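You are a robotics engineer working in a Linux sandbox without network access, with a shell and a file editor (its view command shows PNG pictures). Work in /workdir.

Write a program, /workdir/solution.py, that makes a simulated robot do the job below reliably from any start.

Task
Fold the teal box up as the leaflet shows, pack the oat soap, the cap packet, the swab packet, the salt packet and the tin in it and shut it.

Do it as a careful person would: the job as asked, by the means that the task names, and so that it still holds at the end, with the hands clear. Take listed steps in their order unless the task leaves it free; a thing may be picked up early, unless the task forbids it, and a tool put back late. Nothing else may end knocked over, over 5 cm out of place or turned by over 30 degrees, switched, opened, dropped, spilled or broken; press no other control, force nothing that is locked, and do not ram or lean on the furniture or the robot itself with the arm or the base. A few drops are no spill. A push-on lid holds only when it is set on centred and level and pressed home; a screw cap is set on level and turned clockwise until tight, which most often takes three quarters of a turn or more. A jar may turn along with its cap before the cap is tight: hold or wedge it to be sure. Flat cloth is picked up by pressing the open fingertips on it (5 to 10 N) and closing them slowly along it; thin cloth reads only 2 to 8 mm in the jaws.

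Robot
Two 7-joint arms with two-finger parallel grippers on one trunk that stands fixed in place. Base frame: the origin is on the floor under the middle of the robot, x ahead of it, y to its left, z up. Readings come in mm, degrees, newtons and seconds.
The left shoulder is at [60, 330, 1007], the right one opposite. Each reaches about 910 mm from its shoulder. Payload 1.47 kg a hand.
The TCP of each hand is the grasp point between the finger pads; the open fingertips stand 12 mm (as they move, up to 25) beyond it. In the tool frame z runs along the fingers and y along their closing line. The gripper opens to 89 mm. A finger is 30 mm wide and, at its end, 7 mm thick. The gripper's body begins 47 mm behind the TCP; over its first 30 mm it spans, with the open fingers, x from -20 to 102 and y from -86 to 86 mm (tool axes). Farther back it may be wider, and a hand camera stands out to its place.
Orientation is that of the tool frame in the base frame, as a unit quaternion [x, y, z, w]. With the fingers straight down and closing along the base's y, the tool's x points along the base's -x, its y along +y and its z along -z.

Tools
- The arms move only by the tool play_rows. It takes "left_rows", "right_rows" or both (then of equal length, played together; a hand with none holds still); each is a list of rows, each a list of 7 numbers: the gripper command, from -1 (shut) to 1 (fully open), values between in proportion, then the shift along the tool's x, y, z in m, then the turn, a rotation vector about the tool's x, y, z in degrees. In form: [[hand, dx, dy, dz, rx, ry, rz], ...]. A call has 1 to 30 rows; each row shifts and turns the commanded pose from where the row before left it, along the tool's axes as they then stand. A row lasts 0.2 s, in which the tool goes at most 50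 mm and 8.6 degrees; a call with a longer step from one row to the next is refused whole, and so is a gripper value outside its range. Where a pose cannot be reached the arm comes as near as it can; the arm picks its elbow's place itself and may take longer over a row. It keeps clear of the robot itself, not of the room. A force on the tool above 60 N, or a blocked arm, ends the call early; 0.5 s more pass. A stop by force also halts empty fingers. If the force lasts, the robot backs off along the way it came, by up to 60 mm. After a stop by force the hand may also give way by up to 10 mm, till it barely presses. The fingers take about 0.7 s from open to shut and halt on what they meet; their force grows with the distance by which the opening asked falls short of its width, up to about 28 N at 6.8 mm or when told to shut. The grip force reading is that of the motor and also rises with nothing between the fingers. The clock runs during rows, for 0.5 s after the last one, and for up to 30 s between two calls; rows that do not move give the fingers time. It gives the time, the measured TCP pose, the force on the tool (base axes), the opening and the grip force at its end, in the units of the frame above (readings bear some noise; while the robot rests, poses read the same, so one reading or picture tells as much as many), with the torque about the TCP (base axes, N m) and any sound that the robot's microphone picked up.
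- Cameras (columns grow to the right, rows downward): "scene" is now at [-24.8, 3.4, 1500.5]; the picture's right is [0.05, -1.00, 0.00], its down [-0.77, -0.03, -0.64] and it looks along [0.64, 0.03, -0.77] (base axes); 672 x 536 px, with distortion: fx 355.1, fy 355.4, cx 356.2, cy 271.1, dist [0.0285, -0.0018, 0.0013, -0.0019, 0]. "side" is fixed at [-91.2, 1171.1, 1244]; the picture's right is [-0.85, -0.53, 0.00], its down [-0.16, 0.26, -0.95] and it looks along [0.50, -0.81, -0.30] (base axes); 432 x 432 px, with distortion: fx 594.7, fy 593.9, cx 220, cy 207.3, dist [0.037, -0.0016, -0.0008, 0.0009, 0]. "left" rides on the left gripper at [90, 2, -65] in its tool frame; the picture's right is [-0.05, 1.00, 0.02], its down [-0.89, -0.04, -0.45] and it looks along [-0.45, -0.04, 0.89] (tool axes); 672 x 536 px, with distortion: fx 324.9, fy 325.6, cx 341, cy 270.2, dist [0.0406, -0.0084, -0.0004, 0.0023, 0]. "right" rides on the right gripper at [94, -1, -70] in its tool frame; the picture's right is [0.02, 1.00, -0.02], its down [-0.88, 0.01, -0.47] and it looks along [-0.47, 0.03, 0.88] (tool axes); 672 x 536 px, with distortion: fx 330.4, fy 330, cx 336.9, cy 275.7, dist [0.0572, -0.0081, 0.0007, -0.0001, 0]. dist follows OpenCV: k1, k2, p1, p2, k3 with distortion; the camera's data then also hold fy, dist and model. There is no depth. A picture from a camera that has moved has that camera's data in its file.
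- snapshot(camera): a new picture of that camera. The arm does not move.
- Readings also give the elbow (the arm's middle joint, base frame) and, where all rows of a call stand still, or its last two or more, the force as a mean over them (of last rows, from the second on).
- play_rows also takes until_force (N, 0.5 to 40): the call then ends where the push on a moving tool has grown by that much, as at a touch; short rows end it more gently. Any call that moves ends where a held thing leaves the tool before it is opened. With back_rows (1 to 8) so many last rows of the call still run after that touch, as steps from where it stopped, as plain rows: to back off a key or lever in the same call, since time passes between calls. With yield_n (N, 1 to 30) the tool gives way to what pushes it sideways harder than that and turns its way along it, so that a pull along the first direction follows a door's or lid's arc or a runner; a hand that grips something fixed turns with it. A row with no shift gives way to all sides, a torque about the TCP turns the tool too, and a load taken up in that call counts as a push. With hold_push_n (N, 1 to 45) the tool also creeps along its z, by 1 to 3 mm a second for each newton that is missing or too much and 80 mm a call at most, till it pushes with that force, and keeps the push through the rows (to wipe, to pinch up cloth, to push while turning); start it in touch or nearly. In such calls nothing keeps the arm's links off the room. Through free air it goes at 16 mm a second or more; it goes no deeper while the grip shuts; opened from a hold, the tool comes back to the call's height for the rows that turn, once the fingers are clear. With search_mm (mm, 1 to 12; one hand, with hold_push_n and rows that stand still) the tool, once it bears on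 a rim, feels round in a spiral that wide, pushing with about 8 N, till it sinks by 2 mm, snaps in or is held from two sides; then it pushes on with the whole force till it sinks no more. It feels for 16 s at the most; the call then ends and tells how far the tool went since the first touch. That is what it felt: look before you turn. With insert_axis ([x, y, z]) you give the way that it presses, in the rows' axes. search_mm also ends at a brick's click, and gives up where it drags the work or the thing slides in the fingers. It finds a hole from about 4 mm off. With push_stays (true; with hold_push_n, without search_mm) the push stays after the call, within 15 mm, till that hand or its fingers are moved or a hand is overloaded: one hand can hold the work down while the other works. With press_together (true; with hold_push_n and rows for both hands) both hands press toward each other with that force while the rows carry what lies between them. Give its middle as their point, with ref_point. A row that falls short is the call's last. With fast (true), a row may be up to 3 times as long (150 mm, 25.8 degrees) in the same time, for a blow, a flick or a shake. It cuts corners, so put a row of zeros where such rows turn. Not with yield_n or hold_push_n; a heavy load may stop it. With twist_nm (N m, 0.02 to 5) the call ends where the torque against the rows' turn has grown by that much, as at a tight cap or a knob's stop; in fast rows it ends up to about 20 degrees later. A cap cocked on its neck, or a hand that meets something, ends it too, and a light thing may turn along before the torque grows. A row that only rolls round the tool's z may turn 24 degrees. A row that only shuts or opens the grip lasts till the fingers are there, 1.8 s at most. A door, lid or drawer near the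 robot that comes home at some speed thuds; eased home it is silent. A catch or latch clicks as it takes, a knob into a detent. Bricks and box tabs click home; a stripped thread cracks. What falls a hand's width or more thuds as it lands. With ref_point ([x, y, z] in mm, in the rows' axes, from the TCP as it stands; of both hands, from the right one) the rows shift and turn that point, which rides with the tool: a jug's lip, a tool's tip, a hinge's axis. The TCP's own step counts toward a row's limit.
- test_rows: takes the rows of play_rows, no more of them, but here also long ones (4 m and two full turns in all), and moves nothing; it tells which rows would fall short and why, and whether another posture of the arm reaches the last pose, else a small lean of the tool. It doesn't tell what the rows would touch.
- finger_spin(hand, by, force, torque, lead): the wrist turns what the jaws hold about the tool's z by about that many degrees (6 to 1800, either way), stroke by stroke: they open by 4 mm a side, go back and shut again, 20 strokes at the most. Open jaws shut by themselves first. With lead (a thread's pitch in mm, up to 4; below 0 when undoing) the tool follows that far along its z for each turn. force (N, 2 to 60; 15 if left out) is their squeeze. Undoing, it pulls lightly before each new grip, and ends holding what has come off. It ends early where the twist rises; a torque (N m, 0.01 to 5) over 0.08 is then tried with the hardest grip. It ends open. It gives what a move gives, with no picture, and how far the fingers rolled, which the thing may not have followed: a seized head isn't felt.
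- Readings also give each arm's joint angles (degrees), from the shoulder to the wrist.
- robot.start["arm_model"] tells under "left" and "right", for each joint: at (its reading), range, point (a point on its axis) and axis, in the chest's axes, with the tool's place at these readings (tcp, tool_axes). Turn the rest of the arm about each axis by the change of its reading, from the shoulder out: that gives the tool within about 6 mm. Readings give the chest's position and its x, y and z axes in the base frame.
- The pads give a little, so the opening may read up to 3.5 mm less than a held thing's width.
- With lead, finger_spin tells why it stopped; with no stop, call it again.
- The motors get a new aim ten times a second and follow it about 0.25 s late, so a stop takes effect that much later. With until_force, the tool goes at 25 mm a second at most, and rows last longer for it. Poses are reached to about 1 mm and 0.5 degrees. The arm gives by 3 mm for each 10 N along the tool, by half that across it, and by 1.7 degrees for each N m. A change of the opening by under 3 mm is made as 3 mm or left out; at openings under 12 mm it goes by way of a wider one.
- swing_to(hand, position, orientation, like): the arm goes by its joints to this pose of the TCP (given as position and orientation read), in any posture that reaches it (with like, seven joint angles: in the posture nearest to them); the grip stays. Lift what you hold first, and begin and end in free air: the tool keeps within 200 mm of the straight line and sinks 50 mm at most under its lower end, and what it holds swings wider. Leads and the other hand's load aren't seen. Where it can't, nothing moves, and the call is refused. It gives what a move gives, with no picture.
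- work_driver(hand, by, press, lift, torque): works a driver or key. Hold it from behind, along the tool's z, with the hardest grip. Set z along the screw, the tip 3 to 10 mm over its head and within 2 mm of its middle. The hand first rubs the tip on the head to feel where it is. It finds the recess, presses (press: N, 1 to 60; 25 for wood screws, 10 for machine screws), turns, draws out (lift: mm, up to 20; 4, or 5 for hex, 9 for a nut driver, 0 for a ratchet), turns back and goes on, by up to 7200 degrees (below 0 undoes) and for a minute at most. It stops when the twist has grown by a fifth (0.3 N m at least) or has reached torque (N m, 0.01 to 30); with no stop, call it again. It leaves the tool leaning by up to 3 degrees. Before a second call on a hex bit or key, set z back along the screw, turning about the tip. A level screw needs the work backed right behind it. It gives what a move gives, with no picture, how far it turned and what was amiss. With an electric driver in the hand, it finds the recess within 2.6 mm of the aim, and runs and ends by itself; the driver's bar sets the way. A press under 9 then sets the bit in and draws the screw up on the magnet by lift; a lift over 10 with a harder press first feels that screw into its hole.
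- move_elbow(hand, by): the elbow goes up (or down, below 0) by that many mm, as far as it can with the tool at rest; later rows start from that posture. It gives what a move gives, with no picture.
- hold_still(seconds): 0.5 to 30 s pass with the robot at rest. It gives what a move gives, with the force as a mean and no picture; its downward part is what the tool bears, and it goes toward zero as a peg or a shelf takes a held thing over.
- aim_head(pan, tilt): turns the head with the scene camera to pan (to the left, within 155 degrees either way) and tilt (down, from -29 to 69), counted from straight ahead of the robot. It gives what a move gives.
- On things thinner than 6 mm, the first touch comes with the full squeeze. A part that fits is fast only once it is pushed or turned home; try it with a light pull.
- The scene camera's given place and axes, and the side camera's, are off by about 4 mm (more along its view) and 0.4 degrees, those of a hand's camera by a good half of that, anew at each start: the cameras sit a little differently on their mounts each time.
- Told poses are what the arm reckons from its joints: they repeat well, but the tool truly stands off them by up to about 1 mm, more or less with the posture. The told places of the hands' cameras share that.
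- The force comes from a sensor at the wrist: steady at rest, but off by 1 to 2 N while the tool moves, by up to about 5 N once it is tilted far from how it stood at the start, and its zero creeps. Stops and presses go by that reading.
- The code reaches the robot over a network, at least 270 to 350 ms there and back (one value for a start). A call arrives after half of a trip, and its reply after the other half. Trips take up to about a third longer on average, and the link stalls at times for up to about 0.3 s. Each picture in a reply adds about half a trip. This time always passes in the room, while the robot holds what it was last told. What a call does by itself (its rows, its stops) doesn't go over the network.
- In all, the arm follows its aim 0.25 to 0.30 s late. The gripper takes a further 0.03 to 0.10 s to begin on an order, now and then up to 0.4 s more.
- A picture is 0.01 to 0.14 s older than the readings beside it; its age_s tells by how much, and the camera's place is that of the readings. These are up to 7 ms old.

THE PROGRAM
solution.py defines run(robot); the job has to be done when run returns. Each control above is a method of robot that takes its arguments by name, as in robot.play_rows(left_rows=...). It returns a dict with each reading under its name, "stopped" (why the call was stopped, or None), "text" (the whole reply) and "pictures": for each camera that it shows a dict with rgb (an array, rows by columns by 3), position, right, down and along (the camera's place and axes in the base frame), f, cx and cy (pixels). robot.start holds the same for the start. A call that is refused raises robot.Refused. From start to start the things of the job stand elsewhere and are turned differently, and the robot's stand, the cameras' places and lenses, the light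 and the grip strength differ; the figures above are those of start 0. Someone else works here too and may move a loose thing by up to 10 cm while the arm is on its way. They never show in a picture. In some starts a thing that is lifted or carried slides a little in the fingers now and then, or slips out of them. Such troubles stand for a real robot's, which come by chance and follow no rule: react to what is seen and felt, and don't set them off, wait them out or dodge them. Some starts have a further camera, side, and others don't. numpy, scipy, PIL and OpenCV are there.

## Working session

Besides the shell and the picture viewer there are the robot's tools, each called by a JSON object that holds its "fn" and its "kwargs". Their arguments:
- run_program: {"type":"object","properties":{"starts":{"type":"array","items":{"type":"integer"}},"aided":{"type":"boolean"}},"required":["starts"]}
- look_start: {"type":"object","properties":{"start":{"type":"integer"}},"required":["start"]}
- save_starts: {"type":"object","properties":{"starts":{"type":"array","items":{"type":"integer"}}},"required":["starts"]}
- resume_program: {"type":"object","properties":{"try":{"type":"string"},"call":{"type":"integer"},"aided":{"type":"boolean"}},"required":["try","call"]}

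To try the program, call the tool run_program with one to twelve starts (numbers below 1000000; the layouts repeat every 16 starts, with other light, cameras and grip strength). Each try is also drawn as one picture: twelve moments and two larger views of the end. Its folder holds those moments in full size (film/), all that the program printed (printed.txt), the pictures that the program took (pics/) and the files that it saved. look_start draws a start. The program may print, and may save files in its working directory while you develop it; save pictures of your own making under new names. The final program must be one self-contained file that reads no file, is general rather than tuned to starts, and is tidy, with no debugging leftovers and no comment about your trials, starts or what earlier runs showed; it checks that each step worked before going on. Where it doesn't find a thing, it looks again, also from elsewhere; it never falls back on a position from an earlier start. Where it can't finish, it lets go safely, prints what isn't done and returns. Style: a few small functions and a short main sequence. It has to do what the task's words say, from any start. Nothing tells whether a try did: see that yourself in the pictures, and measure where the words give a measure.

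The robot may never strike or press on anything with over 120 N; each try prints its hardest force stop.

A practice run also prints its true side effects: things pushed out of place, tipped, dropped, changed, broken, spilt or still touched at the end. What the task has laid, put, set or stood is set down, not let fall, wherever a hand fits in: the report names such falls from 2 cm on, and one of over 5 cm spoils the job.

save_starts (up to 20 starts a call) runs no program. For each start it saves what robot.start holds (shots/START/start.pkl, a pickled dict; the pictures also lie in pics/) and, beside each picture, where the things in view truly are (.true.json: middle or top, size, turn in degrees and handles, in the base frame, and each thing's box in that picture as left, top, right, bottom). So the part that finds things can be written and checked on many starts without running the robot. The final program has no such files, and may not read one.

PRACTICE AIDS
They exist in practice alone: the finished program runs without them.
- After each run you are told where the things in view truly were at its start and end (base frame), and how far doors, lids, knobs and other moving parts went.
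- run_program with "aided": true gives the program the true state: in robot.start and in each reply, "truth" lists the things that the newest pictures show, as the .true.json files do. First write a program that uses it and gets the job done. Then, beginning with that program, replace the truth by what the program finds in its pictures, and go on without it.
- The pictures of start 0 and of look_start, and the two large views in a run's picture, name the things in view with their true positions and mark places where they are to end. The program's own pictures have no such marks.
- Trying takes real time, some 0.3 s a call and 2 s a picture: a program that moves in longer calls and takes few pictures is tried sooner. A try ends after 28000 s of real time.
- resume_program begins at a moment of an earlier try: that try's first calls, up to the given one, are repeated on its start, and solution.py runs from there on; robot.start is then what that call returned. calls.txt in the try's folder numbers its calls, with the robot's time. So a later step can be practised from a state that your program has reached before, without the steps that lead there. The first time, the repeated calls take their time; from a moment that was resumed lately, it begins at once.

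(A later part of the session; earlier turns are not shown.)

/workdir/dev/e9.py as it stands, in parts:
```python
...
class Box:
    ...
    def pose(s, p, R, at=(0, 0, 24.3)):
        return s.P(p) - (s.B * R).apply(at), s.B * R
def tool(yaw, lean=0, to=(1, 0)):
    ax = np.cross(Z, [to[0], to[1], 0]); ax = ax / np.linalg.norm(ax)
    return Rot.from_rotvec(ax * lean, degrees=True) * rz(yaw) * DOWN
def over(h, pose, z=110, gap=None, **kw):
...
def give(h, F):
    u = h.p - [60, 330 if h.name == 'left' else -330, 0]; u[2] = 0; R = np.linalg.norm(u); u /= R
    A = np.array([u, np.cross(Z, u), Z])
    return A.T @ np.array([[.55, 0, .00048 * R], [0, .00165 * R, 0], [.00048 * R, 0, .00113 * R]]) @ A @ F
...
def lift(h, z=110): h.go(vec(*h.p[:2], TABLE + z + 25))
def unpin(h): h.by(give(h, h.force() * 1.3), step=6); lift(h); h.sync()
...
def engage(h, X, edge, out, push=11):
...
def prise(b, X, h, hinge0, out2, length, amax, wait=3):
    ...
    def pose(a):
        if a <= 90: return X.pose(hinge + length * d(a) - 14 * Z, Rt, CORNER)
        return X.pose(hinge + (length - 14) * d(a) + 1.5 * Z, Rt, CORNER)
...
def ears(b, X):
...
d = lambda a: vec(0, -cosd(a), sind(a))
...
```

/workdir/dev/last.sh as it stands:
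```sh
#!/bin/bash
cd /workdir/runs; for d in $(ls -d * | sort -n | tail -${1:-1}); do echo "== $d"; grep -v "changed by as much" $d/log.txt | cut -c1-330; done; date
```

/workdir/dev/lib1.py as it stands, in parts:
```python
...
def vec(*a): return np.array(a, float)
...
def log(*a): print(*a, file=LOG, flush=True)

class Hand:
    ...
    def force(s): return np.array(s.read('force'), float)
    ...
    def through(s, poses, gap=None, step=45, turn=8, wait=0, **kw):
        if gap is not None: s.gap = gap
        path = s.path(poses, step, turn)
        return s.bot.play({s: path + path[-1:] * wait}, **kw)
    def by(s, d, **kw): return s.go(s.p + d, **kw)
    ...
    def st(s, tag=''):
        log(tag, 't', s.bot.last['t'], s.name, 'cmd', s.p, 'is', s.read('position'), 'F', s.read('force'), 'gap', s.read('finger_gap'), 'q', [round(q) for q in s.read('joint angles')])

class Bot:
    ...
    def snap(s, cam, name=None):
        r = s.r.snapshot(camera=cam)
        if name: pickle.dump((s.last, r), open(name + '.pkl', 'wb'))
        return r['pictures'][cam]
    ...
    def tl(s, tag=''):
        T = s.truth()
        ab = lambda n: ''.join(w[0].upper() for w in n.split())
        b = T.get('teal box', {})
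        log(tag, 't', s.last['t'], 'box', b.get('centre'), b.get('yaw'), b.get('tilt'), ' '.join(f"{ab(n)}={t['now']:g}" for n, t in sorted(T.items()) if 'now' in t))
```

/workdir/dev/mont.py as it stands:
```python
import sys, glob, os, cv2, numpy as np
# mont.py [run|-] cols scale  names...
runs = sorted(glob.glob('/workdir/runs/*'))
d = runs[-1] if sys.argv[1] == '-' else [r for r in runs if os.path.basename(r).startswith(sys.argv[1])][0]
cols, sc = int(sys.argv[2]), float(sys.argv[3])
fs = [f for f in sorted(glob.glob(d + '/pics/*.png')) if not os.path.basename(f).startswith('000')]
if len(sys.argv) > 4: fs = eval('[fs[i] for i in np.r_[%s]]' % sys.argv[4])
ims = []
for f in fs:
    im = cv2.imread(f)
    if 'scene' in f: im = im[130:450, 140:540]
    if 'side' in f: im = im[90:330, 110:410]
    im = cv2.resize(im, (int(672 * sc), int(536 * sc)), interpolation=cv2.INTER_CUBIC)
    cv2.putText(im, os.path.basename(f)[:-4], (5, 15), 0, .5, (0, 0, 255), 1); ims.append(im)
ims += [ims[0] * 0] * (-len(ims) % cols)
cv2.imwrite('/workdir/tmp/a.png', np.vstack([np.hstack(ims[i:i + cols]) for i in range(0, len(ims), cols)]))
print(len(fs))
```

```bash
cd /workdir && dev/last.sh | sed 's/ gap .*//'; python3 dev/mont.py - 2 1
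```

```text
== 029_start12
 t 241.6 box [482.0, -8.0, 747.0] -1.0 0 BW=0 FW=90.6 IW=131.7 LBE=88.8 LFE=90.1 LS=90.7 RBE=89.5 RFE=90.1 WT=40.5
 t 241.6 right cmd [479.7 -68.1 782.7] is [479.6, -69.5, 782.4] F [0.6, 2.6, 0.8]
 t 242.7 box [482.0, -8.0, 747.0] -1.0 0 BW=0 FW=90.6 IW=131.4 LBE=88.8 LFE=90.1 LS=90.7 RBE=89.5 RFE=90.1 WT=41.6
 t 242.7 right cmd [479.7 -68.8 780.7] is [479.6, -69.7, 781.2] F [0.4, 2.5, 2.1]
 t 243.8 box [482.0, -8.0, 747.0] -1.0 0 BW=0 FW=90.6 IW=130.5 LBE=88.8 LFE=90 LS=90.8 RBE=89.5 RFE=90 WT=44.1
 t 243.8 right cmd [479.7 -69.5 778.7] is [479.4, -70.8, 778.9] F [0.3, 2.7, 1.8]
 t 244.9 box [482.0, -8.0, 747.0] -1.0 0 BW=0 FW=90.6 IW=129.3 LBE=88.8 LFE=90 LS=90.8 RBE=89.5 RFE=90 WT=46.8
 t 244.9 right cmd [479.7 -70.2 776.7] is [479.3, -71.7, 776.5] F [-0.5, 2.6, 1.3]
 t 246.0 box [482.0, -8.0, 747.0] -1.0 0 BW=0 FW=90.6 IW=128.7 LBE=88.8 LFE=90 LS=90.8 RBE=89.5 RFE=90 WT=48.5
 t 246.0 right cmd [479.7 -70.9 774.7] is [479.7, -72.7, 775.0] F [0.5, 2.7, 1.6]
 t 249.3 box [482.0, -8.0, 747.0] -1.0 0 BW=0 FW=90.2 IW=127.7 LBE=88.8 LFE=89.7 LS=90.8 RBE=89.5 RFE=89.7 WT=39.1
 t 249.3 right cmd [479.8 -60.9 777.7] is [480.1, -63.9, 777.6] F [-0.4, 1.1, -0.6]
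 t 251.8 box [482.0, -8.0, 747.0] -1.0 0 BW=0 FW=84.4 IW=98.4 LBE=88.8 LFE=89.4 LS=90.5 RBE=89.5 RFE=89.4 WT=31.3
 t 251.8 right cmd [480.3 -35.9 792.7] is [480.7, -39.0, 793.0] F [0.3, 0.3, 0.2]
 t 253.0 box [482.0, -8.0, 747.0] -1.0 0 BW=0 IW=76.3 LBE=88.8 LFE=88.1 LS=90.1 RBE=89.5 RFE=88.7 RS=88.4 WT=25.1
=== done front3 253.0
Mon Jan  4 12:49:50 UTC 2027
4
```

View /workdir/tmp/a.png

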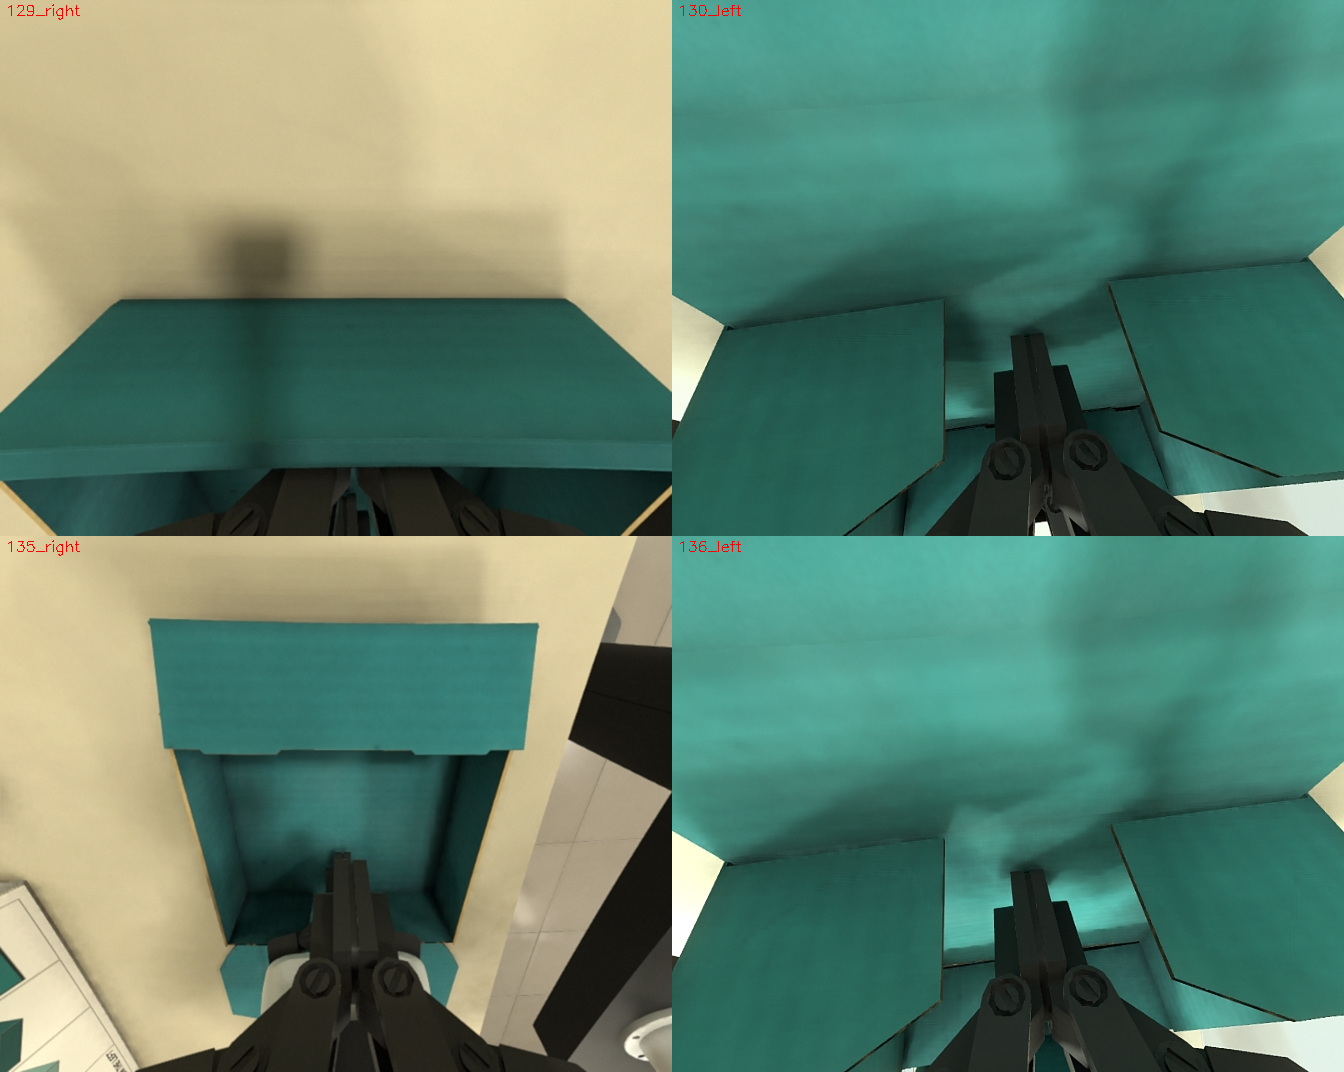

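```bash
cd /workdir && cat > dev/x2.py <<'E'
def front3(b, X):
    L, R = b.L, b.R
    for i in range(3): R.by(X.B.apply([0, -3.5, 0])); b.tl(); R.st()
    for i in range(4): R.by(X.B.apply([0, -2, -2.5])); b.tl(); R.st()
    R.by(X.B.apply([0, 20, 10]), step=4); b.tl(); R.st()
    R.by(X.B.apply([0, 25, 15]), step=4); b.tl(); R.st()
    lift(R); b.tl(); b.snap('right')
STAGES = (front3,)
E
cat dev/lib1.py dev/e9.py dev/x2.py > solution.py
```

```text
(no output)
```

{"fn": "resume_program", "kwargs": {"try": "028_start12", "call": 90, "aided": true}}

```text
start 12: the program ran to its end; ended at 253 s after 11 calls; force stops 0; side effects: guest box is still touched; picture: runs/030_start12/film.png
truly, at the start (base frame, mm): teal box middle [436.0, -2.0, 747.0], turned 2.0 degrees; oat soap middle [665.0, -271.0, 756.0], turned 60.0 degrees; teal box inside top [436.0, -1.0, 748.0], turned 2.0 degrees; cap packet middle [547.0, 392.0, 755.0], turned 48.0 degrees; swab packet middle [532.0, -316.0, 755.0], turned 29.0 degrees; salt packet middle [751.0, -38.0, 755.0], turned 144.0 degrees; tin middle [474.0, 375.0, 755.0], turned 161.0 degrees; teal box inner wall middle [440.0, -175.0, 747.0], turned to -0.0 degrees (shut 90.0, open 0.0); teal box right front ear middle [549.0, -113.0, 747.0], turned to -0.0 degrees (shut 90.0, open 0.0); teal box wall top middle [440.0, -146.0, 747.0], turned to -0.0 degrees (shut 90.0, open 0.0); teal box front wall middle [439.0, -116.0, 747.0], turned to -0.0 degrees (shut 90.0, open 0.0); teal box lid middle [430.0, 222.0, 747.0], turned to 0.0 degrees (shut 90.0, open 0.0); teal box back wall middle [433.0, 112.0, 747.0], turned to -0.0 degrees (shut 90.0, open 0.0); teal box left lid wing middle [328.0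, 224.0, 747.0], turned to 0.0 degrees (shut 90.0, open 0.0); teal box right lid wing middle [531.0, 229.0, 747.0], turned to 0.0 degrees (shut 90.0, open 0.0); teal box right side middle [546.0, 1.0, 747.0], turned to -0.0 degrees (shut 90.0, open 0.0)
truly, at the end (base frame, mm): teal box middle [481.0, -11.0, 747.0], turned -1.0 degrees; oat soap middle [665.0, -271.0, 756.0], turned 60.0 degrees; teal box inside top [481.0, -9.0, 748.0], turned -1.0 degrees; cap packet middle [547.0, 392.0, 755.0], turned 48.0 degrees; swab packet middle [532.0, -316.0, 755.0], turned 29.0 degrees; salt packet middle [751.0, -38.0, 755.0], turned 144.0 degrees; tin middle [474.0, 375.0, 755.0], turned 161.0 degrees; teal box left back ear middle [428.0, 75.0, 773.0], turned to 88.8 degrees (shut 90.0, open 0.0); teal box right back ear middle [538.0, 74.0, 774.0], turned to 89.5 degrees (shut 90.0, open 0.0); teal box back wall middle [483.0, 104.0, 747.0], turned to 0.1 degrees (shut 90.0, open 0.0); teal box left side middle [398.0, -9.0, 774.0], turned to 90.1 degrees (shut 90.0, open 0.0); teal box inner wall middle [480.0, -107.0, 804.0], turned to 76.4 degrees (shut 90.0, open 0.0); teal box right side middle [566.0, -12.0, 774.0], turned to 88.4 degrees (shut 90.0, open 0.0); teal box wall top middle [480.0, -131.0, 792.0], turned to 29.3 degrees (shut 90.0, open 0.0); teal box left front ear middle [426.0, -96.0, 773.0], turned to 88.1 degrees (shut 90.0, open 0.0); teal box right front ear middle [535.0, -97.0, 774.0], turned to 88.7 degrees (shut 90.0, open 0.0)
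truly, parts that move: teal box inner wall turns from 90 (shut) to 0 (open) degrees: -0 at the start, -0 to 134 on the way, 76.4 at the end; teal box right front ear turns from 90 (shut) to 0 (open) degrees: -0 at the start, -0 to 90.1 on the way, 88.7 at the end; teal box wall top turns from 90 (shut) to 0 (open) degrees: -0 at the start, -0 to 54.4 on the way, 29.3 at the end; teal box front wall turns from 90 (shut) to 0 (open) degrees: -0 at the start, -0 to 90.6 on the way, 85.2 at the end; teal box lid turns from 90 (shut) to 0 (open) degrees: 0 at the start, 0 to 0 on the way, 0 at the end; teal box back wall turns from 90 (shut) to 0 (open) degrees: -0 at the start, -0 to 0.1 on the way, 0.1 at the end; teal box left lid wing turns from 90 (shut) to 0 (open) degrees: 0 at the start, 0 to 0 on the way, 0 at the end; teal box right lid wing turns from 90 (shut) to 0 (open) degrees: 0 at the start, 0 to 0 on the way, 0 at the end
```

```bash
cd /workdir && dev/last.sh | sed 's/ gap .*//'
```

```text
== 030_start12
 t 239.6 box [482.0, -7.0, 747.0] -1.0 0 BW=0 FW=90.6 IW=131.8 LBE=88.8 LFE=90 LS=90.6 RBE=89.5 RFE=90 WT=42.5
 t 239.6 right cmd [479.6 -71.6 782.7] is [479.4, -70.8, 782.1] F [1.5, 5.0, 0.0]
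 t 240.9 box [482.0, -8.0, 747.0] -1.0 0 BW=0 FW=90.6 IW=129.5 LBE=88.8 LFE=90 LS=90.7 RBE=89.5 RFE=90 WT=49.1
 t 240.9 right cmd [479.6 -75.1 782.7] is [479.3, -74.2, 781.3] F [2.0, 5.3, 0.0]
 t 242.0 box [481.0, -8.0, 747.0] -1.0 0 BW=0 FW=90.6 IW=127.8 LBE=88.8 LFE=90 LS=90.7 RBE=89.5 RFE=90 WT=51.5
 t 242.0 right cmd [479.5 -78.6 782.7] is [478.4, -75.3, 781.7] F [0.4, 8.7, -0.1]
 t 243.1 box [481.0, -9.0, 747.0] -1.0 0 BW=0 FW=90.6 IW=127 LBE=88.8 LFE=90 LS=90.7 RBE=89.5 RFE=90 WT=52.4
 t 243.1 right cmd [479.5 -80.6 780.2] is [478.5, -75.6, 781.7] F [-0.3, 9.8, 1.7]
 t 244.2 box [481.0, -9.0, 747.0] -1.0 0 BW=0 FW=90.5 IW=126.2 LBE=88.8 LFE=90 LS=90.7 RBE=89.5 RFE=90 WT=53.2
 t 244.2 right cmd [479.4 -82.6 777.7] is [478.7, -75.7, 781.2] F [-2.4, 11.6, 7.4]
 t 245.2 box [481.0, -9.0, 747.0] -1.0 0 BW=0 FW=90.5 IW=125.5 LBE=88.8 LFE=90 LS=90.7 RBE=89.5 RFE=90 WT=54
 t 245.2 right cmd [479.4 -84.6 775.2] is [479.2, -75.9, 779.8] F [-2.6, 13.8, 8.8]
 t 246.3 box [481.0, -11.0, 747.0] -1.0 0 BW=0.1 FW=90.5 IW=125.2 LBE=88.8 LFE=90 LS=90.8 RBE=89.5 RFE=90 WT=54.4
 t 246.3 right cmd [479.4 -86.6 772.7] is [479.2, -77.5, 778.1] F [-1.4, 15.1, 9.3]
 t 248.3 box [481.0, -11.0, 747.0] -1.0 0 BW=0.1 FW=90.1 IW=124.5 LBE=88.8 LFE=89.7 LS=90.7 RBE=89.5 RFE=89.7 WT=44.2
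 t 248.3 right cmd [479.7 -66.6 782.7] is [479.5, -69.2, 782.2] F [0.2, 0.8, 0.1]
 t 250.8 box [481.0, -11.0, 747.0] -1.0 0 BW=0.1 FW=85.2 IW=96.6 LBE=88.8 LFE=89.5 LS=90.5 RBE=89.5 RFE=89.5 WT=36.2
 t 250.8 right cmd [480.2 -41.6 797.7] is [479.6, -43.8, 797.8] F [-0.1, 0.1, 0.2]
 t 252.1 box [481.0, -11.0, 747.0] -1.0 0 BW=0.1 IW=76.4 LBE=88.8 LFE=88.1 LS=90.1 RBE=89.5 RFE=88.7 RS=88.4 WT=29.3
=== done front3 252.1
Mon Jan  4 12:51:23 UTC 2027
```

```bash
cd /workdir && cat > dev/x2.py <<'E'
def front3(b, X):
    L, R = b.L, b.R
    R.through([X.pose((0, -82, 0), tool(90, 3, (0, -1)), (15, 0, 24.3))], step=3); b.tl(); R.st()
    R.by(-give(R, 20 * Z), step=3); b.tl(); R.st()
    unpin(L); b.tl()
    over(L, X.pose((68, -85, 62), tool(180, 40, (1, .3)), (15, 0, 24.3))); L.st(); b.tl()
    for i in range(6): L.by(-give(L, 8 * Z), step=2); b.tl(); L.st()
    b.snap('right')
    unpin(L); b.tl()
    R.by(give(R, 25 * Z), step=3)
    R.by(X.B.apply([0, 20, 10]), step=4); b.tl(); R.st()
    lift(R); b.tl(); b.snap('right')
STAGES = (front3,)
E
cat dev/lib1.py dev/e9.py dev/x2.py > solution.py
```

```text
(no output)
```

{"fn": "resume_program", "kwargs": {"try": "028_start12", "call": 90, "aided": true}}

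```text
start 12: the program ran to its end; ended at 269 s after 18 calls; force stops 0; side effects: none; picture: runs/031_start12/film.png
truly, at the start (base frame, mm): teal box middle [436.0, -2.0, 747.0], turned 2.0 degrees; oat soap middle [665.0, -271.0, 756.0], turned 60.0 degrees; teal box inside top [436.0, -1.0, 748.0], turned 2.0 degrees; cap packet middle [547.0, 392.0, 755.0], turned 48.0 degrees; swab packet middle [532.0, -316.0, 755.0], turned 29.0 degrees; salt packet middle [751.0, -38.0, 755.0], turned 144.0 degrees; tin middle [474.0, 375.0, 755.0], turned 161.0 degrees; teal box inner wall middle [440.0, -175.0, 747.0], turned to -0.0 degrees (shut 90.0, open 0.0); teal box right front ear middle [549.0, -113.0, 747.0], turned to -0.0 degrees (shut 90.0, open 0.0); teal box wall top middle [440.0, -146.0, 747.0], turned to -0.0 degrees (shut 90.0, open 0.0); teal box front wall middle [439.0, -116.0, 747.0], turned to -0.0 degrees (shut 90.0, open 0.0); teal box lid middle [430.0, 222.0, 747.0], turned to 0.0 degrees (shut 90.0, open 0.0); teal box back wall middle [433.0, 112.0, 747.0], turned to -0.0 degrees (shut 90.0, open 0.0); teal box left lid wing middle [328.0, 224.0, 747.0], turned to 0.0 degrees (shut 90.0, open 0.0); teal box right lid wing middle [531.0, 229.0, 747.0], turned to 0.0 degrees (shut 90.0, open 0.0); teal box right side middle [546.0, 1.0, 747.0], turned to -0.0 degrees (shut 90.0, open 0.0)
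truly, at the end (base frame, mm): teal box middle [483.0, -46.0, 747.0], turned -2.0 degrees; oat soap middle [665.0, -271.0, 756.0], turned 60.0 degrees; teal box inside top [483.0, -45.0, 748.0], turned -2.0 degrees; cap packet middle [547.0, 392.0, 755.0], turned 48.0 degrees; swab packet middle [532.0, -316.0, 755.0], turned 29.0 degrees; salt packet middle [751.0, -38.0, 755.0], turned 144.0 degrees; tin middle [474.0, 375.0, 755.0], turned 161.0 degrees; teal box right side middle [567.0, -48.0, 774.0], turned to 88.4 degrees (shut 90.0, open 0.0); teal box inner wall middle [480.0, -143.0, 804.0], turned to 76.4 degrees (shut 90.0, open 0.0); teal box right front ear middle [536.0, -133.0, 774.0], turned to 88.7 degrees (shut 90.0, open 0.0); teal box right back ear middle [541.0, 37.0, 774.0], turned to 89.3 degrees (shut 90.0, open 0.0); teal box left side middle [400.0, -44.0, 774.0], turned to 90.1 degrees (shut 90.0, open 0.0); teal box left front ear middle [426.0, -130.0, 773.0], turned to 88.2 degrees (shut 90.0, open 0.0); teal box wall top middle [480.0, -167.0, 792.0], turned to 28.4 degrees (shut 90.0, open 0.0); teal box front wall middle [480.0, -150.0, 768.0], turned to 52.0 degrees (shut 90.0, open 0.0); teal box left back ear middle [431.0, 41.0, 773.0], turned to 88.5 degrees (shut 90.0, open 0.0)
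truly, parts that move: teal box inner wall turns from 90 (shut) to 0 (open) degrees: -0 at the start, -0 to 134 on the way, 76.4 at the end; teal box right front ear turns from 90 (shut) to 0 (open) degrees: -0 at the start, -0 to 90.1 on the way, 88.7 at the end; teal box wall top turns from 90 (shut) to 0 (open) degrees: -0 at the start, -0 to 52.1 on the way, 28.4 at the end; teal box front wall turns from 90 (shut) to 0 (open) degrees: -0 at the start, -0 to 90.6 on the way, 52 at the end; teal box lid turns from 90 (shut) to 0 (open) degrees: 0 at the start, 0 to 0 on the way, 0 at the end; teal box back wall turns from 90 (shut) to 0 (open) degrees: -0 at the start, -0 to -0 on the way, -0 at the end; teal box left lid wing turns from 90 (shut) to 0 (open) degrees: 0 at the start, 0 to 0 on the way, 0 at the end; teal box right lid wing turns from 90 (shut) to 0 (open) degrees: 0 at the start, 0 to 0 on the way, 0 at the end
```

```bash
cd /workdir && dev/last.sh | sed 's/ gap .*//'; python3 dev/mont.py - 2 1
```

```text
== 031_start12
 t 240.4 box [482.0, -7.0, 747.0] -1.0 0 BW=0 FW=90.6 IW=128.7 LBE=88.8 LFE=90 LS=90.6 RBE=89.5 RFE=90 WT=48
 t 240.4 right cmd [480.8 -74.3 772.1] is [480.6, -73.0, 774.0] F [0.0, 4.8, 3.5]
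 t 242.4 box [482.0, -8.0, 747.0] -1.0 0 BW=0 FW=90.5 IW=127.8 LBE=88.8 LFE=90 LS=90.7 RBE=89.5 RFE=90 WT=49
 t 242.4 right cmd [476.8 -76.7 760.9] is [480.7, -72.9, 771.9] F [-0.9, 5.7, 20.5]
 t 245.5 box [482.0, -8.0, 747.0] -1.0 0 FW=90.5 IW=127.7 LBE=88.8 LFE=90 LS=90.7 RBE=89.5 RFE=90 RS=90.6 WT=49
   !! left hand out of reach, approached as far as the arm can: row 13 (row 13: the arm is stretched; short by 7.0 mm and 4.0 degrees)
 t 249.0 left cmd [546.  -60.4 881.9] is [546.0, -60.4, 881.9] F [2.1, 17.3, 3.0]
 t 249.0 box [485.0, -15.0, 750.0] -2.0 2 FW=90.5 IW=127.5 LBE=88.8 LFE=90 LS=90.7 RBE=89.5 RFE=90 RS=90.6 WT=49.7
 t 250.7 box [485.0, -16.0, 749.0] -2.0 1 FW=90.5 IW=127.5 LBE=88.8 LFE=90 LS=90.7 RBE=89.5 RFE=90 RS=90.6 WT=50.7
 t 250.7 left cmd [544.1 -58.9 876.3] is [546.6, -59.5, 880.2] F [5.0, 15.4, 8.6]
 t 252.4 box [485.0, -16.0, 747.0] -2.0 0 FW=90.5 IW=127.2 LBE=88.8 LFE=90 LS=90.7 RBE=89.5 RFE=90 RS=90.6 WT=51.4
 t 252.4 left cmd [542.3 -57.4 870.7] is [546.6, -58.0, 876.5] F [7.7, 14.1, 11.0]
 t 254.1 box [485.0, -16.0, 747.0] -2.0 0 FW=90.5 IW=127 LBE=88.8 LFE=90 LS=90.7 RBE=89.5 RFE=90 RS=90.6 WT=51.7
 t 254.1 left cmd [540.4 -55.9 865.1] is [545.9, -57.2, 871.4] F [8.7, 13.0, 10.5]
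 t 255.8 box [485.0, -16.0, 747.0] -2.0 0 FW=90.5 IW=126.7 LBE=88.8 LFE=90 LS=90.7 RBE=89.5 RFE=90 RS=90.6 WT=52
 t 255.8 left cmd [538.6 -54.4 859.5] is [545.1, -56.0, 866.5] F [9.4, 12.7, 10.8]
 t 257.4 box [485.0, -16.0, 747.0] -2.0 0 FW=90.5 IW=126.3 LBE=88.8 LFE=90 LS=90.7 RBE=89.5 RFE=90 RS=90.6 WT=52.1
 t 257.4 left cmd [536.7 -53.  853.9] is [543.7, -54.4, 860.2] F [10.6, 11.8, 9.7]
 t 259.1 box [485.0, -16.0, 747.0] -2.0 0 FW=90.5 IW=126.1 LBE=88.8 LFE=90 LS=90.7 RBE=89.5 RFE=90 RS=90.6 WT=52
 t 259.1 left cmd [534.9 -51.5 848.4] is [542.6, -53.0, 854.7] F [10.3, 11.6, 9.6]
 t 262.5 box [485.0, -16.0, 747.0] -2.0 0 FW=90.5 IW=126.1 LBE=88.8 LFE=90 LS=90.7 RBE=89.5 RFE=90 RS=90.6 WT=50.7
 t 267.2 box [483.0, -46.0, 747.0] -2.0 0 FW=52 IW=76.4 LBE=88.5 LFE=88.2 LS=90.1 RBE=89.3 RFE=88.7 RS=88.4 WT=28.4
 t 267.2 right cmd [482.1 -53.7 784.7] is [481.6, -64.0, 780.5] F [-1.5, -11.1, -5.2]
 t 268.7 box [483.0, -46.0, 747.0] -2.0 0 FW=52 IW=76.4 LBE=88.5 LFE=88.2 LS=90.1 RBE=89.3 RFE=88.7 RS=88.4 WT=28.4
=== done front3 268.7
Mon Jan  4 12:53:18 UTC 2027
2
```

```bash
cd /workdir
cat > dev/x2.py <<'E'
def front1(b, X):
    L, R = b.L, b.R
    Rt, k = engage(R, X, (0, -197.5), (0, -1))
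    def pose(fw, fold, lean, slip, F):
        Rl = tool(90, lean, (0, -1)); a = fw + fold
        top = vec(0, -88.3, 0) + 54 * d(fw) + 5 * d(fw + min(90, max(fold / 2, fold - 15)))
        if a <= 180: p, Rr = X.pose(top + 50.3 * d(a), Rl, (slip, 0, 24.3))
        else: p, Rr = X.pose(top + np.interp(a, [180, 270], [35 + slip, 46]) * d(a) + d(a - 90), Rl, (15, 0, 24.3))
        return p + bias - give(R, X.B.apply(F * d(fw + .7 * fold))), Rr
    bias = 0; bias = R.p + give(R, R.force()) - pose(0, 0, -3, -15, 0)[0]; log('bias', bias)
    way = [(0, 0, -3, -15, 11), (0, 8, -3, -15, 11), (0, 28, 0, -15, 10), (0, 29, 16, -15, 9), (0, 30, 32, -15, 8), (8, 31, 42, -15, 3), (22, 34, 45, -14, 2), (45, 50, 33, -12, 1), (70, 72, 15, -10, 0), (88, 90, 0, -10, 0), (89, 120, 0, -10, 0), (90, 150, 0, -10, 0), (90, 175, 0, -10, 0), (90, 186, 0, -10, 0)]
    for a, c in zip(way, way[1:]):
        R.through([pose(*f) for f in np.linspace(a, c, 6)[1:]]); R.st(str(c)); b.tl()
    b.snap('right')
    R.by(X.B.apply([0, 20, 10]), step=4); b.tl(); R.st()
    R.by(X.B.apply([0, 25, 15]), step=4); b.tl(); R.st()
    lift(R); b.tl(); b.snap('right')
STAGES = (front1,)
E
cat dev/lib1.py dev/e9.py dev/x2.py > solution.py
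```

```text
(no output)
```

{"fn": "resume_program", "kwargs": {"try": "027_start12", "call": 71, "aided": true}}

```text
start 12: the program ran to its end; ended at 238 s after 21 calls; force stops 0; side effects: guest box is still touched; picture: runs/032_start12/film.png
truly, at the start (base frame, mm): teal box middle [436.0, -2.0, 747.0], turned 2.0 degrees; oat soap middle [665.0, -271.0, 756.0], turned 60.0 degrees; teal box inside top [436.0, -1.0, 748.0], turned 2.0 degrees; cap packet middle [547.0, 392.0, 755.0], turned 48.0 degrees; swab packet middle [532.0, -316.0, 755.0], turned 29.0 degrees; salt packet middle [751.0, -38.0, 755.0], turned 144.0 degrees; tin middle [474.0, 375.0, 755.0], turned 161.0 degrees; teal box inner wall middle [440.0, -175.0, 747.0], turned to -0.0 degrees (shut 90.0, open 0.0); teal box right front ear middle [549.0, -113.0, 747.0], turned to -0.0 degrees (shut 90.0, open 0.0); teal box wall top middle [440.0, -146.0, 747.0], turned to -0.0 degrees (shut 90.0, open 0.0); teal box front wall middle [439.0, -116.0, 747.0], turned to -0.0 degrees (shut 90.0, open 0.0); teal box lid middle [430.0, 222.0, 747.0], turned to 0.0 degrees (shut 90.0, open 0.0); teal box back wall middle [433.0, 112.0, 747.0], turned to -0.0 degrees (shut 90.0, open 0.0); teal box left lid wing middle [328.0, 224.0, 747.0], turned to 0.0 degrees (shut 90.0, open 0.0); teal box right lid wing middle [531.0, 229.0, 747.0], turned to 0.0 degrees (shut 90.0, open 0.0); teal box right side middle [546.0, 1.0, 747.0], turned to -0.0 degrees (shut 90.0, open 0.0)
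truly, at the end (base frame, mm): teal box middle [482.0, -8.0, 747.0], turned -1.0 degrees; oat soap middle [665.0, -271.0, 756.0], turned 60.0 degrees; teal box inside top [482.0, -6.0, 748.0], turned -1.0 degrees; cap packet middle [547.0, 392.0, 755.0], turned 48.0 degrees; swab packet middle [532.0, -316.0, 755.0], turned 29.0 degrees; salt packet middle [751.0, -38.0, 755.0], turned 144.0 degrees; tin middle [474.0, 375.0, 755.0], turned 161.0 degrees; teal box left back ear middle [428.0, 78.0, 773.0], turned to 88.8 degrees (shut 90.0, open 0.0); teal box right back ear middle [538.0, 77.0, 774.0], turned to 89.5 degrees (shut 90.0, open 0.0); teal box back wall middle [483.0, 107.0, 747.0], turned to 0.0 degrees (shut 90.0, open 0.0); teal box left side middle [398.0, -7.0, 774.0], turned to 90.1 degrees (shut 90.0, open 0.0); teal box right side middle [566.0, -9.0, 774.0], turned to 88.4 degrees (shut 90.0, open 0.0); teal box left front ear middle [427.0, -93.0, 773.0], turned to 88.1 degrees (shut 90.0, open 0.0); teal box right front ear middle [536.0, -94.0, 774.0], turned to 88.6 degrees (shut 90.0, open 0.0); teal box front wall middle [480.0, -122.0, 747.0], turned to 0.9 degrees (shut 90.0, open 0.0); teal box lid middle [484.0, 217.0, 747.0], turned to -0.0 degrees (shut 90.0, open 0.0)
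truly, parts that move: teal box inner wall turns from 90 (shut) to 0 (open) degrees: -0 at the start, -0 to 14.3 on the way, 0.3 at the end; teal box right front ear turns from 90 (shut) to 0 (open) degrees: -0 at the start, -0 to 88.6 on the way, 88.6 at the end; teal box wall top turns from 90 (shut) to 0 (open) degrees: -0 at the start, -0 to 14.4 on the way, 0.1 at the end; teal box front wall turns from 90 (shut) to 0 (open) degrees: -0 at the start, -0 to 9.5 on the way, 0.9 at the end; teal box lid turns from 90 (shut) to 0 (open) degrees: 0 at the start, 0 to 0 on the way, -0 at the end; teal box back wall turns from 90 (shut) to 0 (open) degrees: -0 at the start, -0 to -0 on the way, 0 at the end; teal box left lid wing turns from 90 (shut) to 0 (open) degrees: 0 at the start, 0 to 0 on the way, 0 at the end; teal box right lid wing turns from 90 (shut) to 0 (open) degrees: 0 at the start, 0 to 0 on the way, 0 at the end
```

```bash
cd /workdir && dev/last.sh | sed 's/ gap .*//'; python3 dev/mont.py - 2 1
```

```text
== 032_start12
  engage [-1.5 -2.5 -1.5] [-0.4 -5.8  2.8]
  engage [-1.4 -2.3 -1.5] [ -1.5 -11.6   6.5]
bias [-0.9 -2.3 -1.3]
(0, 8, -3, -15, 11) t 207.9 right cmd [ 476.9 -212.5  778.2] is [476.5, -219.3, 778.8] F [0.6, -9.2, 0.5]
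 t 207.9 box [482.0, -8.0, 747.0] -1.0 0 BW=0 FW=-0 IW=4.3 LBE=88.8 LFE=88.1 LS=90.1 RBE=89.6 RS=88.4 WT=4.2
(0, 28, 0, -15, 10) t 209.8 right cmd [ 476.5 -209.5  793.7] is [476.7, -214.9, 795.4] F [-0.5, -8.4, 2.4]
 t 209.8 box [482.0, -8.0, 747.0] -1.0 0 BW=0 FW=-0 IW=14 LBE=88.8 LFE=88.1 LS=90.1 RBE=89.6 RS=88.4 WT=13.6
(0, 29, 16, -15, 9) t 211.6 right cmd [ 476.5 -215.8  789.5] is [476.9, -220.8, 790.7] F [-1.0, -7.5, 2.3]
 t 211.6 box [482.0, -8.0, 747.0] -1.0 0 BW=0 FW=-0 IW=14.3 LBE=88.8 LFE=88.1 LS=90.1 RBE=89.6 RS=88.4 WT=13.9
(0, 30, 32, -15, 8) t 213.5 right cmd [ 476.5 -220.5  783.8] is [476.7, -224.7, 785.2] F [1.0, -5.3, 1.4]
 t 213.5 box [482.0, -7.0, 747.0] -1.0 0 BW=0 FW=0.1 IW=14.3 LBE=88.8 LFE=88.1 LS=90.1 RBE=89.6 RS=88.4 WT=14.4
(8, 31, 42, -15, 3) t 215.4 right cmd [ 477.  -220.4  794.3] is [476.8, -222.3, 795.4] F [0.0, -3.0, 0.8]
 t 215.4 box [482.0, -7.0, 747.0] -1.0 0 BW=0 FW=9.5 IW=12.8 LBE=88.8 LFE=88.1 LS=90.1 RBE=89.6 RS=88.4 WT=13.3
(22, 34, 45, -14, 2) t 217.3 right cmd [ 477.3 -205.8  817.6] is [476.7, -205.5, 818.2] F [0.2, 0.1, -0.1]
 t 217.3 box [482.0, -7.0, 747.0] -1.0 0 BW=0 FW=0.9 IW=0.3 LBE=88.8 LFE=88.1 LS=90.1 RBE=89.6 RS=88.4 WT=0.1
(45, 50, 33, -12, 1) t 219.1 right cmd [ 478.4 -155.5  852.3] is [477.3, -155.9, 853.4] F [0.3, 0.0, -0.1]
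 t 219.1 box [482.0, -7.0, 747.0] -1.0 0 BW=0 FW=0.9 IW=0.3 LBE=88.8 LFE=88.1 LS=90.1 RBE=89.6 RS=88.4 WT=0.1
(70, 72, 15, -10, 0) t 221.0 right cmd [479.7 -89.4 852.3] is [478.5, -90.2, 853.4] F [0.4, 0.2, 0.2]
 t 221.0 box [482.0, -7.0, 747.0] -1.0 0 BW=0 FW=0.9 LBE=88.8 LFE=88.1 LS=90.1 RBE=89.6 RFE=88.6 RS=88.4 WT=0.1
(88, 90, 0, -10, 0) t 223.0 right cmd [480.3 -54.5 827.2] is [478.6, -54.6, 828.0] F [0.1, 0.0, 0.0]
 t 223.0 box [482.0, -7.0, 747.0] -1.0 0 BW=0 FW=0.9 LBE=88.8 LFE=88.1 LS=90.1 RBE=89.5 RFE=88.6 RS=88.4 WT=0.1
(89, 120, 0, -10, 0) t 224.9 right cmd [480.4 -50.3 809.5] is [479.4, -50.8, 810.2] F [0.1, 0.2, 0.1]
 t 224.9 box [482.0, -7.0, 747.0] -1.0 0 BW=0 FW=0.9 LBE=88.8 LFE=88.1 LS=90.1 RBE=89.5 RFE=88.6 RS=88.4 WT=0.1
(90, 150, 0, -10, 0) t 226.8 right cmd [480.3 -57.3 790.7] is [478.7, -57.4, 791.7] F [0.2, 0.1, 0.0]
 t 226.8 box [482.0, -8.0, 747.0] -1.0 0 BW=0 FW=0.9 LBE=88.8 LFE=88.1 LS=90.1 RBE=89.5 RFE=88.6 RS=88.4 WT=0.1
(90, 175, 0, -10, 0) t 228.7 right cmd [480.  -72.7 779.4] is [478.8, -73.1, 780.5] F [0.2, 0.0, 0.1]
 t 228.7 box [482.0, -8.0, 747.0] -1.0 0 BW=0 FW=0.9 LBE=88.8 LFE=88.1 LS=90.1 RBE=89.5 RFE=88.6 RS=88.4 WT=0.1
(90, 186, 0, -10, 0) t 230.5 right cmd [479.9 -81.4 778.1] is [477.9, -82.0, 779.1] F [0.1, 0.1, 0.1]
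 t 230.5 box [482.0, -8.0, 747.0] -1.0 0 BW=0 FW=0.9 LBE=88.8 LFE=88.1 LS=90.1 RBE=89.5 RFE=88.6 RS=88.4 WT=0.1
 t 233.1 box [482.0, -8.0, 747.0] -1.0 0 BW=0 FW=0.9 LBE=88.8 LFE=88.1 LS=90.1 RBE=89.5 RFE=88.6 RS=88.4 WT=0.1
 t 233.1 right cmd [480.2 -61.4 788.1] is [478.6, -62.3, 788.9] F [0.2, 0.0, 0.0]
 t 235.7 box [482.0, -8.0, 747.0] -1.0 0 BW=0 FW=0.9 LBE=88.8 LFE=88.1 LS=90.1 RBE=89.5 RFE=88.6 RS=88.4 WT=0.1
 t 235.7 right cmd [480.6 -36.4 803.1] is [479.1, -37.4, 804.4] F [0.0, 0.0, 0.0]
 t 236.9 box [482.0, -8.0, 747.0] -1.0 0 BW=0 FW=0.9 LBE=88.8 LFE=88.1 LS=90.1 L=-0 RBE=89.5 RFE=88.6 RS=88.4
=== done front1 236.9
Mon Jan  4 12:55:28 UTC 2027
2
```

```bash
cd /workdir
cat > dev/x2.py <<'E'
def front1(b, X):
    L, R = b.L, b.R
    prise(b, X, R, (0, -146), (0, -1), 51.5, 44, 10)
    def pose(fw, fold, lean, s):
        Rl = tool(90, lean, (0, -1)); a = fw + fold
        top = vec(0, -88.3, 0) + 54 * d(fw) + 5 * d(fw + min(90, max(fold / 3, fold - 25)))
        if a <= 180: return X.pose(top + 49.5 * d(a), Rl, (-15 + max(s, 0), 0, 24.3 + min(s, 0)))
        return X.pose(top + np.interp(a, [180, 270], [20 + s, 46]) * d(a) + d(a - 90), Rl, (15, 0, 24.3))
    way = [(0, 10, 0, -8), (5, 27, 0, -8), (13, 40, 0, -8), (25, 60, 0, -8), (45, 58, 5, -10), (62, 52, 32, -10), (66, 35, 32, 2), (58, 38, 32, 14), (73, 65, 15, 14), (88, 90, 0, 14), (89, 120, 0, 14), (90, 150, 0, 14), (90, 175, 0, 14), (90, 186, 0, 14)]
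    R.through([pose(*way[0])], step=5)
    for a, c in zip(way, way[1:]):
        R.through([pose(*f) for f in np.linspace(a, c, 6)[1:]]); R.st(str(c)); b.tl()
    b.snap('right')
    R.by(X.B.apply([0, 20, 10]), step=4); b.tl(); R.st()
    R.by(X.B.apply([0, 25, 15]), step=4); b.tl(); R.st()
    lift(R); b.tl(); b.snap('right')
STAGES = (front1,)
E
cat dev/lib1.py dev/e9.py dev/x2.py > solution.py
```

```text
(no output)
```

{"fn": "resume_program", "kwargs": {"try": "027_start12", "call": 71, "aided": true}}

```text
start 12: the program ran to its end; ended at 246 s after 24 calls; force stops 0; side effects: guest box is still touched; picture: runs/033_start12/film.png
truly, at the start (base frame, mm): teal box middle [436.0, -2.0, 747.0], turned 2.0 degrees; oat soap middle [665.0, -271.0, 756.0], turned 60.0 degrees; teal box inside top [436.0, -1.0, 748.0], turned 2.0 degrees; cap packet middle [547.0, 392.0, 755.0], turned 48.0 degrees; swab packet middle [532.0, -316.0, 755.0], turned 29.0 degrees; salt packet middle [751.0, -38.0, 755.0], turned 144.0 degrees; tin middle [474.0, 375.0, 755.0], turned 161.0 degrees; teal box inner wall middle [440.0, -175.0, 747.0], turned to -0.0 degrees (shut 90.0, open 0.0); teal box right front ear middle [549.0, -113.0, 747.0], turned to -0.0 degrees (shut 90.0, open 0.0); teal box wall top middle [440.0, -146.0, 747.0], turned to -0.0 degrees (shut 90.0, open 0.0); teal box front wall middle [439.0, -116.0, 747.0], turned to -0.0 degrees (shut 90.0, open 0.0); teal box lid middle [430.0, 222.0, 747.0], turned to 0.0 degrees (shut 90.0, open 0.0); teal box back wall middle [433.0, 112.0, 747.0], turned to -0.0 degrees (shut 90.0, open 0.0); teal box left lid wing middle [328.0, 224.0, 747.0], turned to 0.0 degrees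 (shut 90.0, open 0.0); teal box right lid wing middle [531.0, 229.0, 747.0], turned to 0.0 degrees (shut 90.0, open 0.0); teal box right side middle [546.0, 1.0, 747.0], turned to -0.0 degrees (shut 90.0, open 0.0)
truly, at the end (base frame, mm): teal box middle [482.0, -8.0, 747.0], turned -1.0 degrees; oat soap middle [665.0, -271.0, 756.0], turned 60.0 degrees; teal box inside top [482.0, -7.0, 748.0], turned -1.0 degrees; cap packet middle [547.0, 392.0, 755.0], turned 48.0 degrees; swab packet middle [532.0, -316.0, 755.0], turned 29.0 degrees; salt packet middle [751.0, -38.0, 755.0], turned 144.0 degrees; tin middle [474.0, 375.0, 755.0], turned 161.0 degrees; teal box left back ear middle [428.0, 78.0, 773.0], turned to 88.8 degrees (shut 90.0, open 0.0); teal box right back ear middle [538.0, 76.0, 774.0], turned to 89.5 degrees (shut 90.0, open 0.0); teal box back wall middle [483.0, 106.0, 747.0], turned to 0.0 degrees (shut 90.0, open 0.0); teal box left side middle [398.0, -7.0, 774.0], turned to 90.1 degrees (shut 90.0, open 0.0); teal box right side middle [566.0, -9.0, 774.0], turned to 88.4 degrees (shut 90.0, open 0.0); teal box inner wall middle [480.0, -108.0, 806.0], turned to 75.5 degrees (shut 90.0, open 0.0); teal box wall top middle [480.0, -130.0, 791.0], turned to 24.6 degrees (shut 90.0, open 0.0); teal box right front ear middle [536.0, -94.0, 774.0], turned to 88.7 degrees (shut 90.0, open 0.0); teal box left front ear middle [426.0, -93.0, 773.0], turned to 88.1 degrees (shut 90.0, open 0.0)
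truly, parts that move: teal box inner wall turns from 90 (shut) to 0 (open) degrees: -0 at the start, -0 to 137.6 on the way, 75.5 at the end; teal box right front ear turns from 90 (shut) to 0 (open) degrees: -0 at the start, -0 to 90.2 on the way, 88.7 at the end; teal box wall top turns from 90 (shut) to 0 (open) degrees: -0 at the start, -0.2 to 51.5 on the way, 24.6 at the end; teal box front wall turns from 90 (shut) to 0 (open) degrees: -0 at the start, -0 to 90.6 on the way, 50.6 at the end; teal box lid turns from 90 (shut) to 0 (open) degrees: 0 at the start, 0 to 0 on the way, 0 at the end; teal box back wall turns from 90 (shut) to 0 (open) degrees: -0 at the start, -0 to -0 on the way, 0 at the end; teal box left lid wing turns from 90 (shut) to 0 (open) degrees: 0 at the start, 0 to 0 on the way, 0 at the end; teal box right lid wing turns from 90 (shut) to 0 (open) degrees: 0 at the start, 0 to 0 on the way, 0 at the end
```

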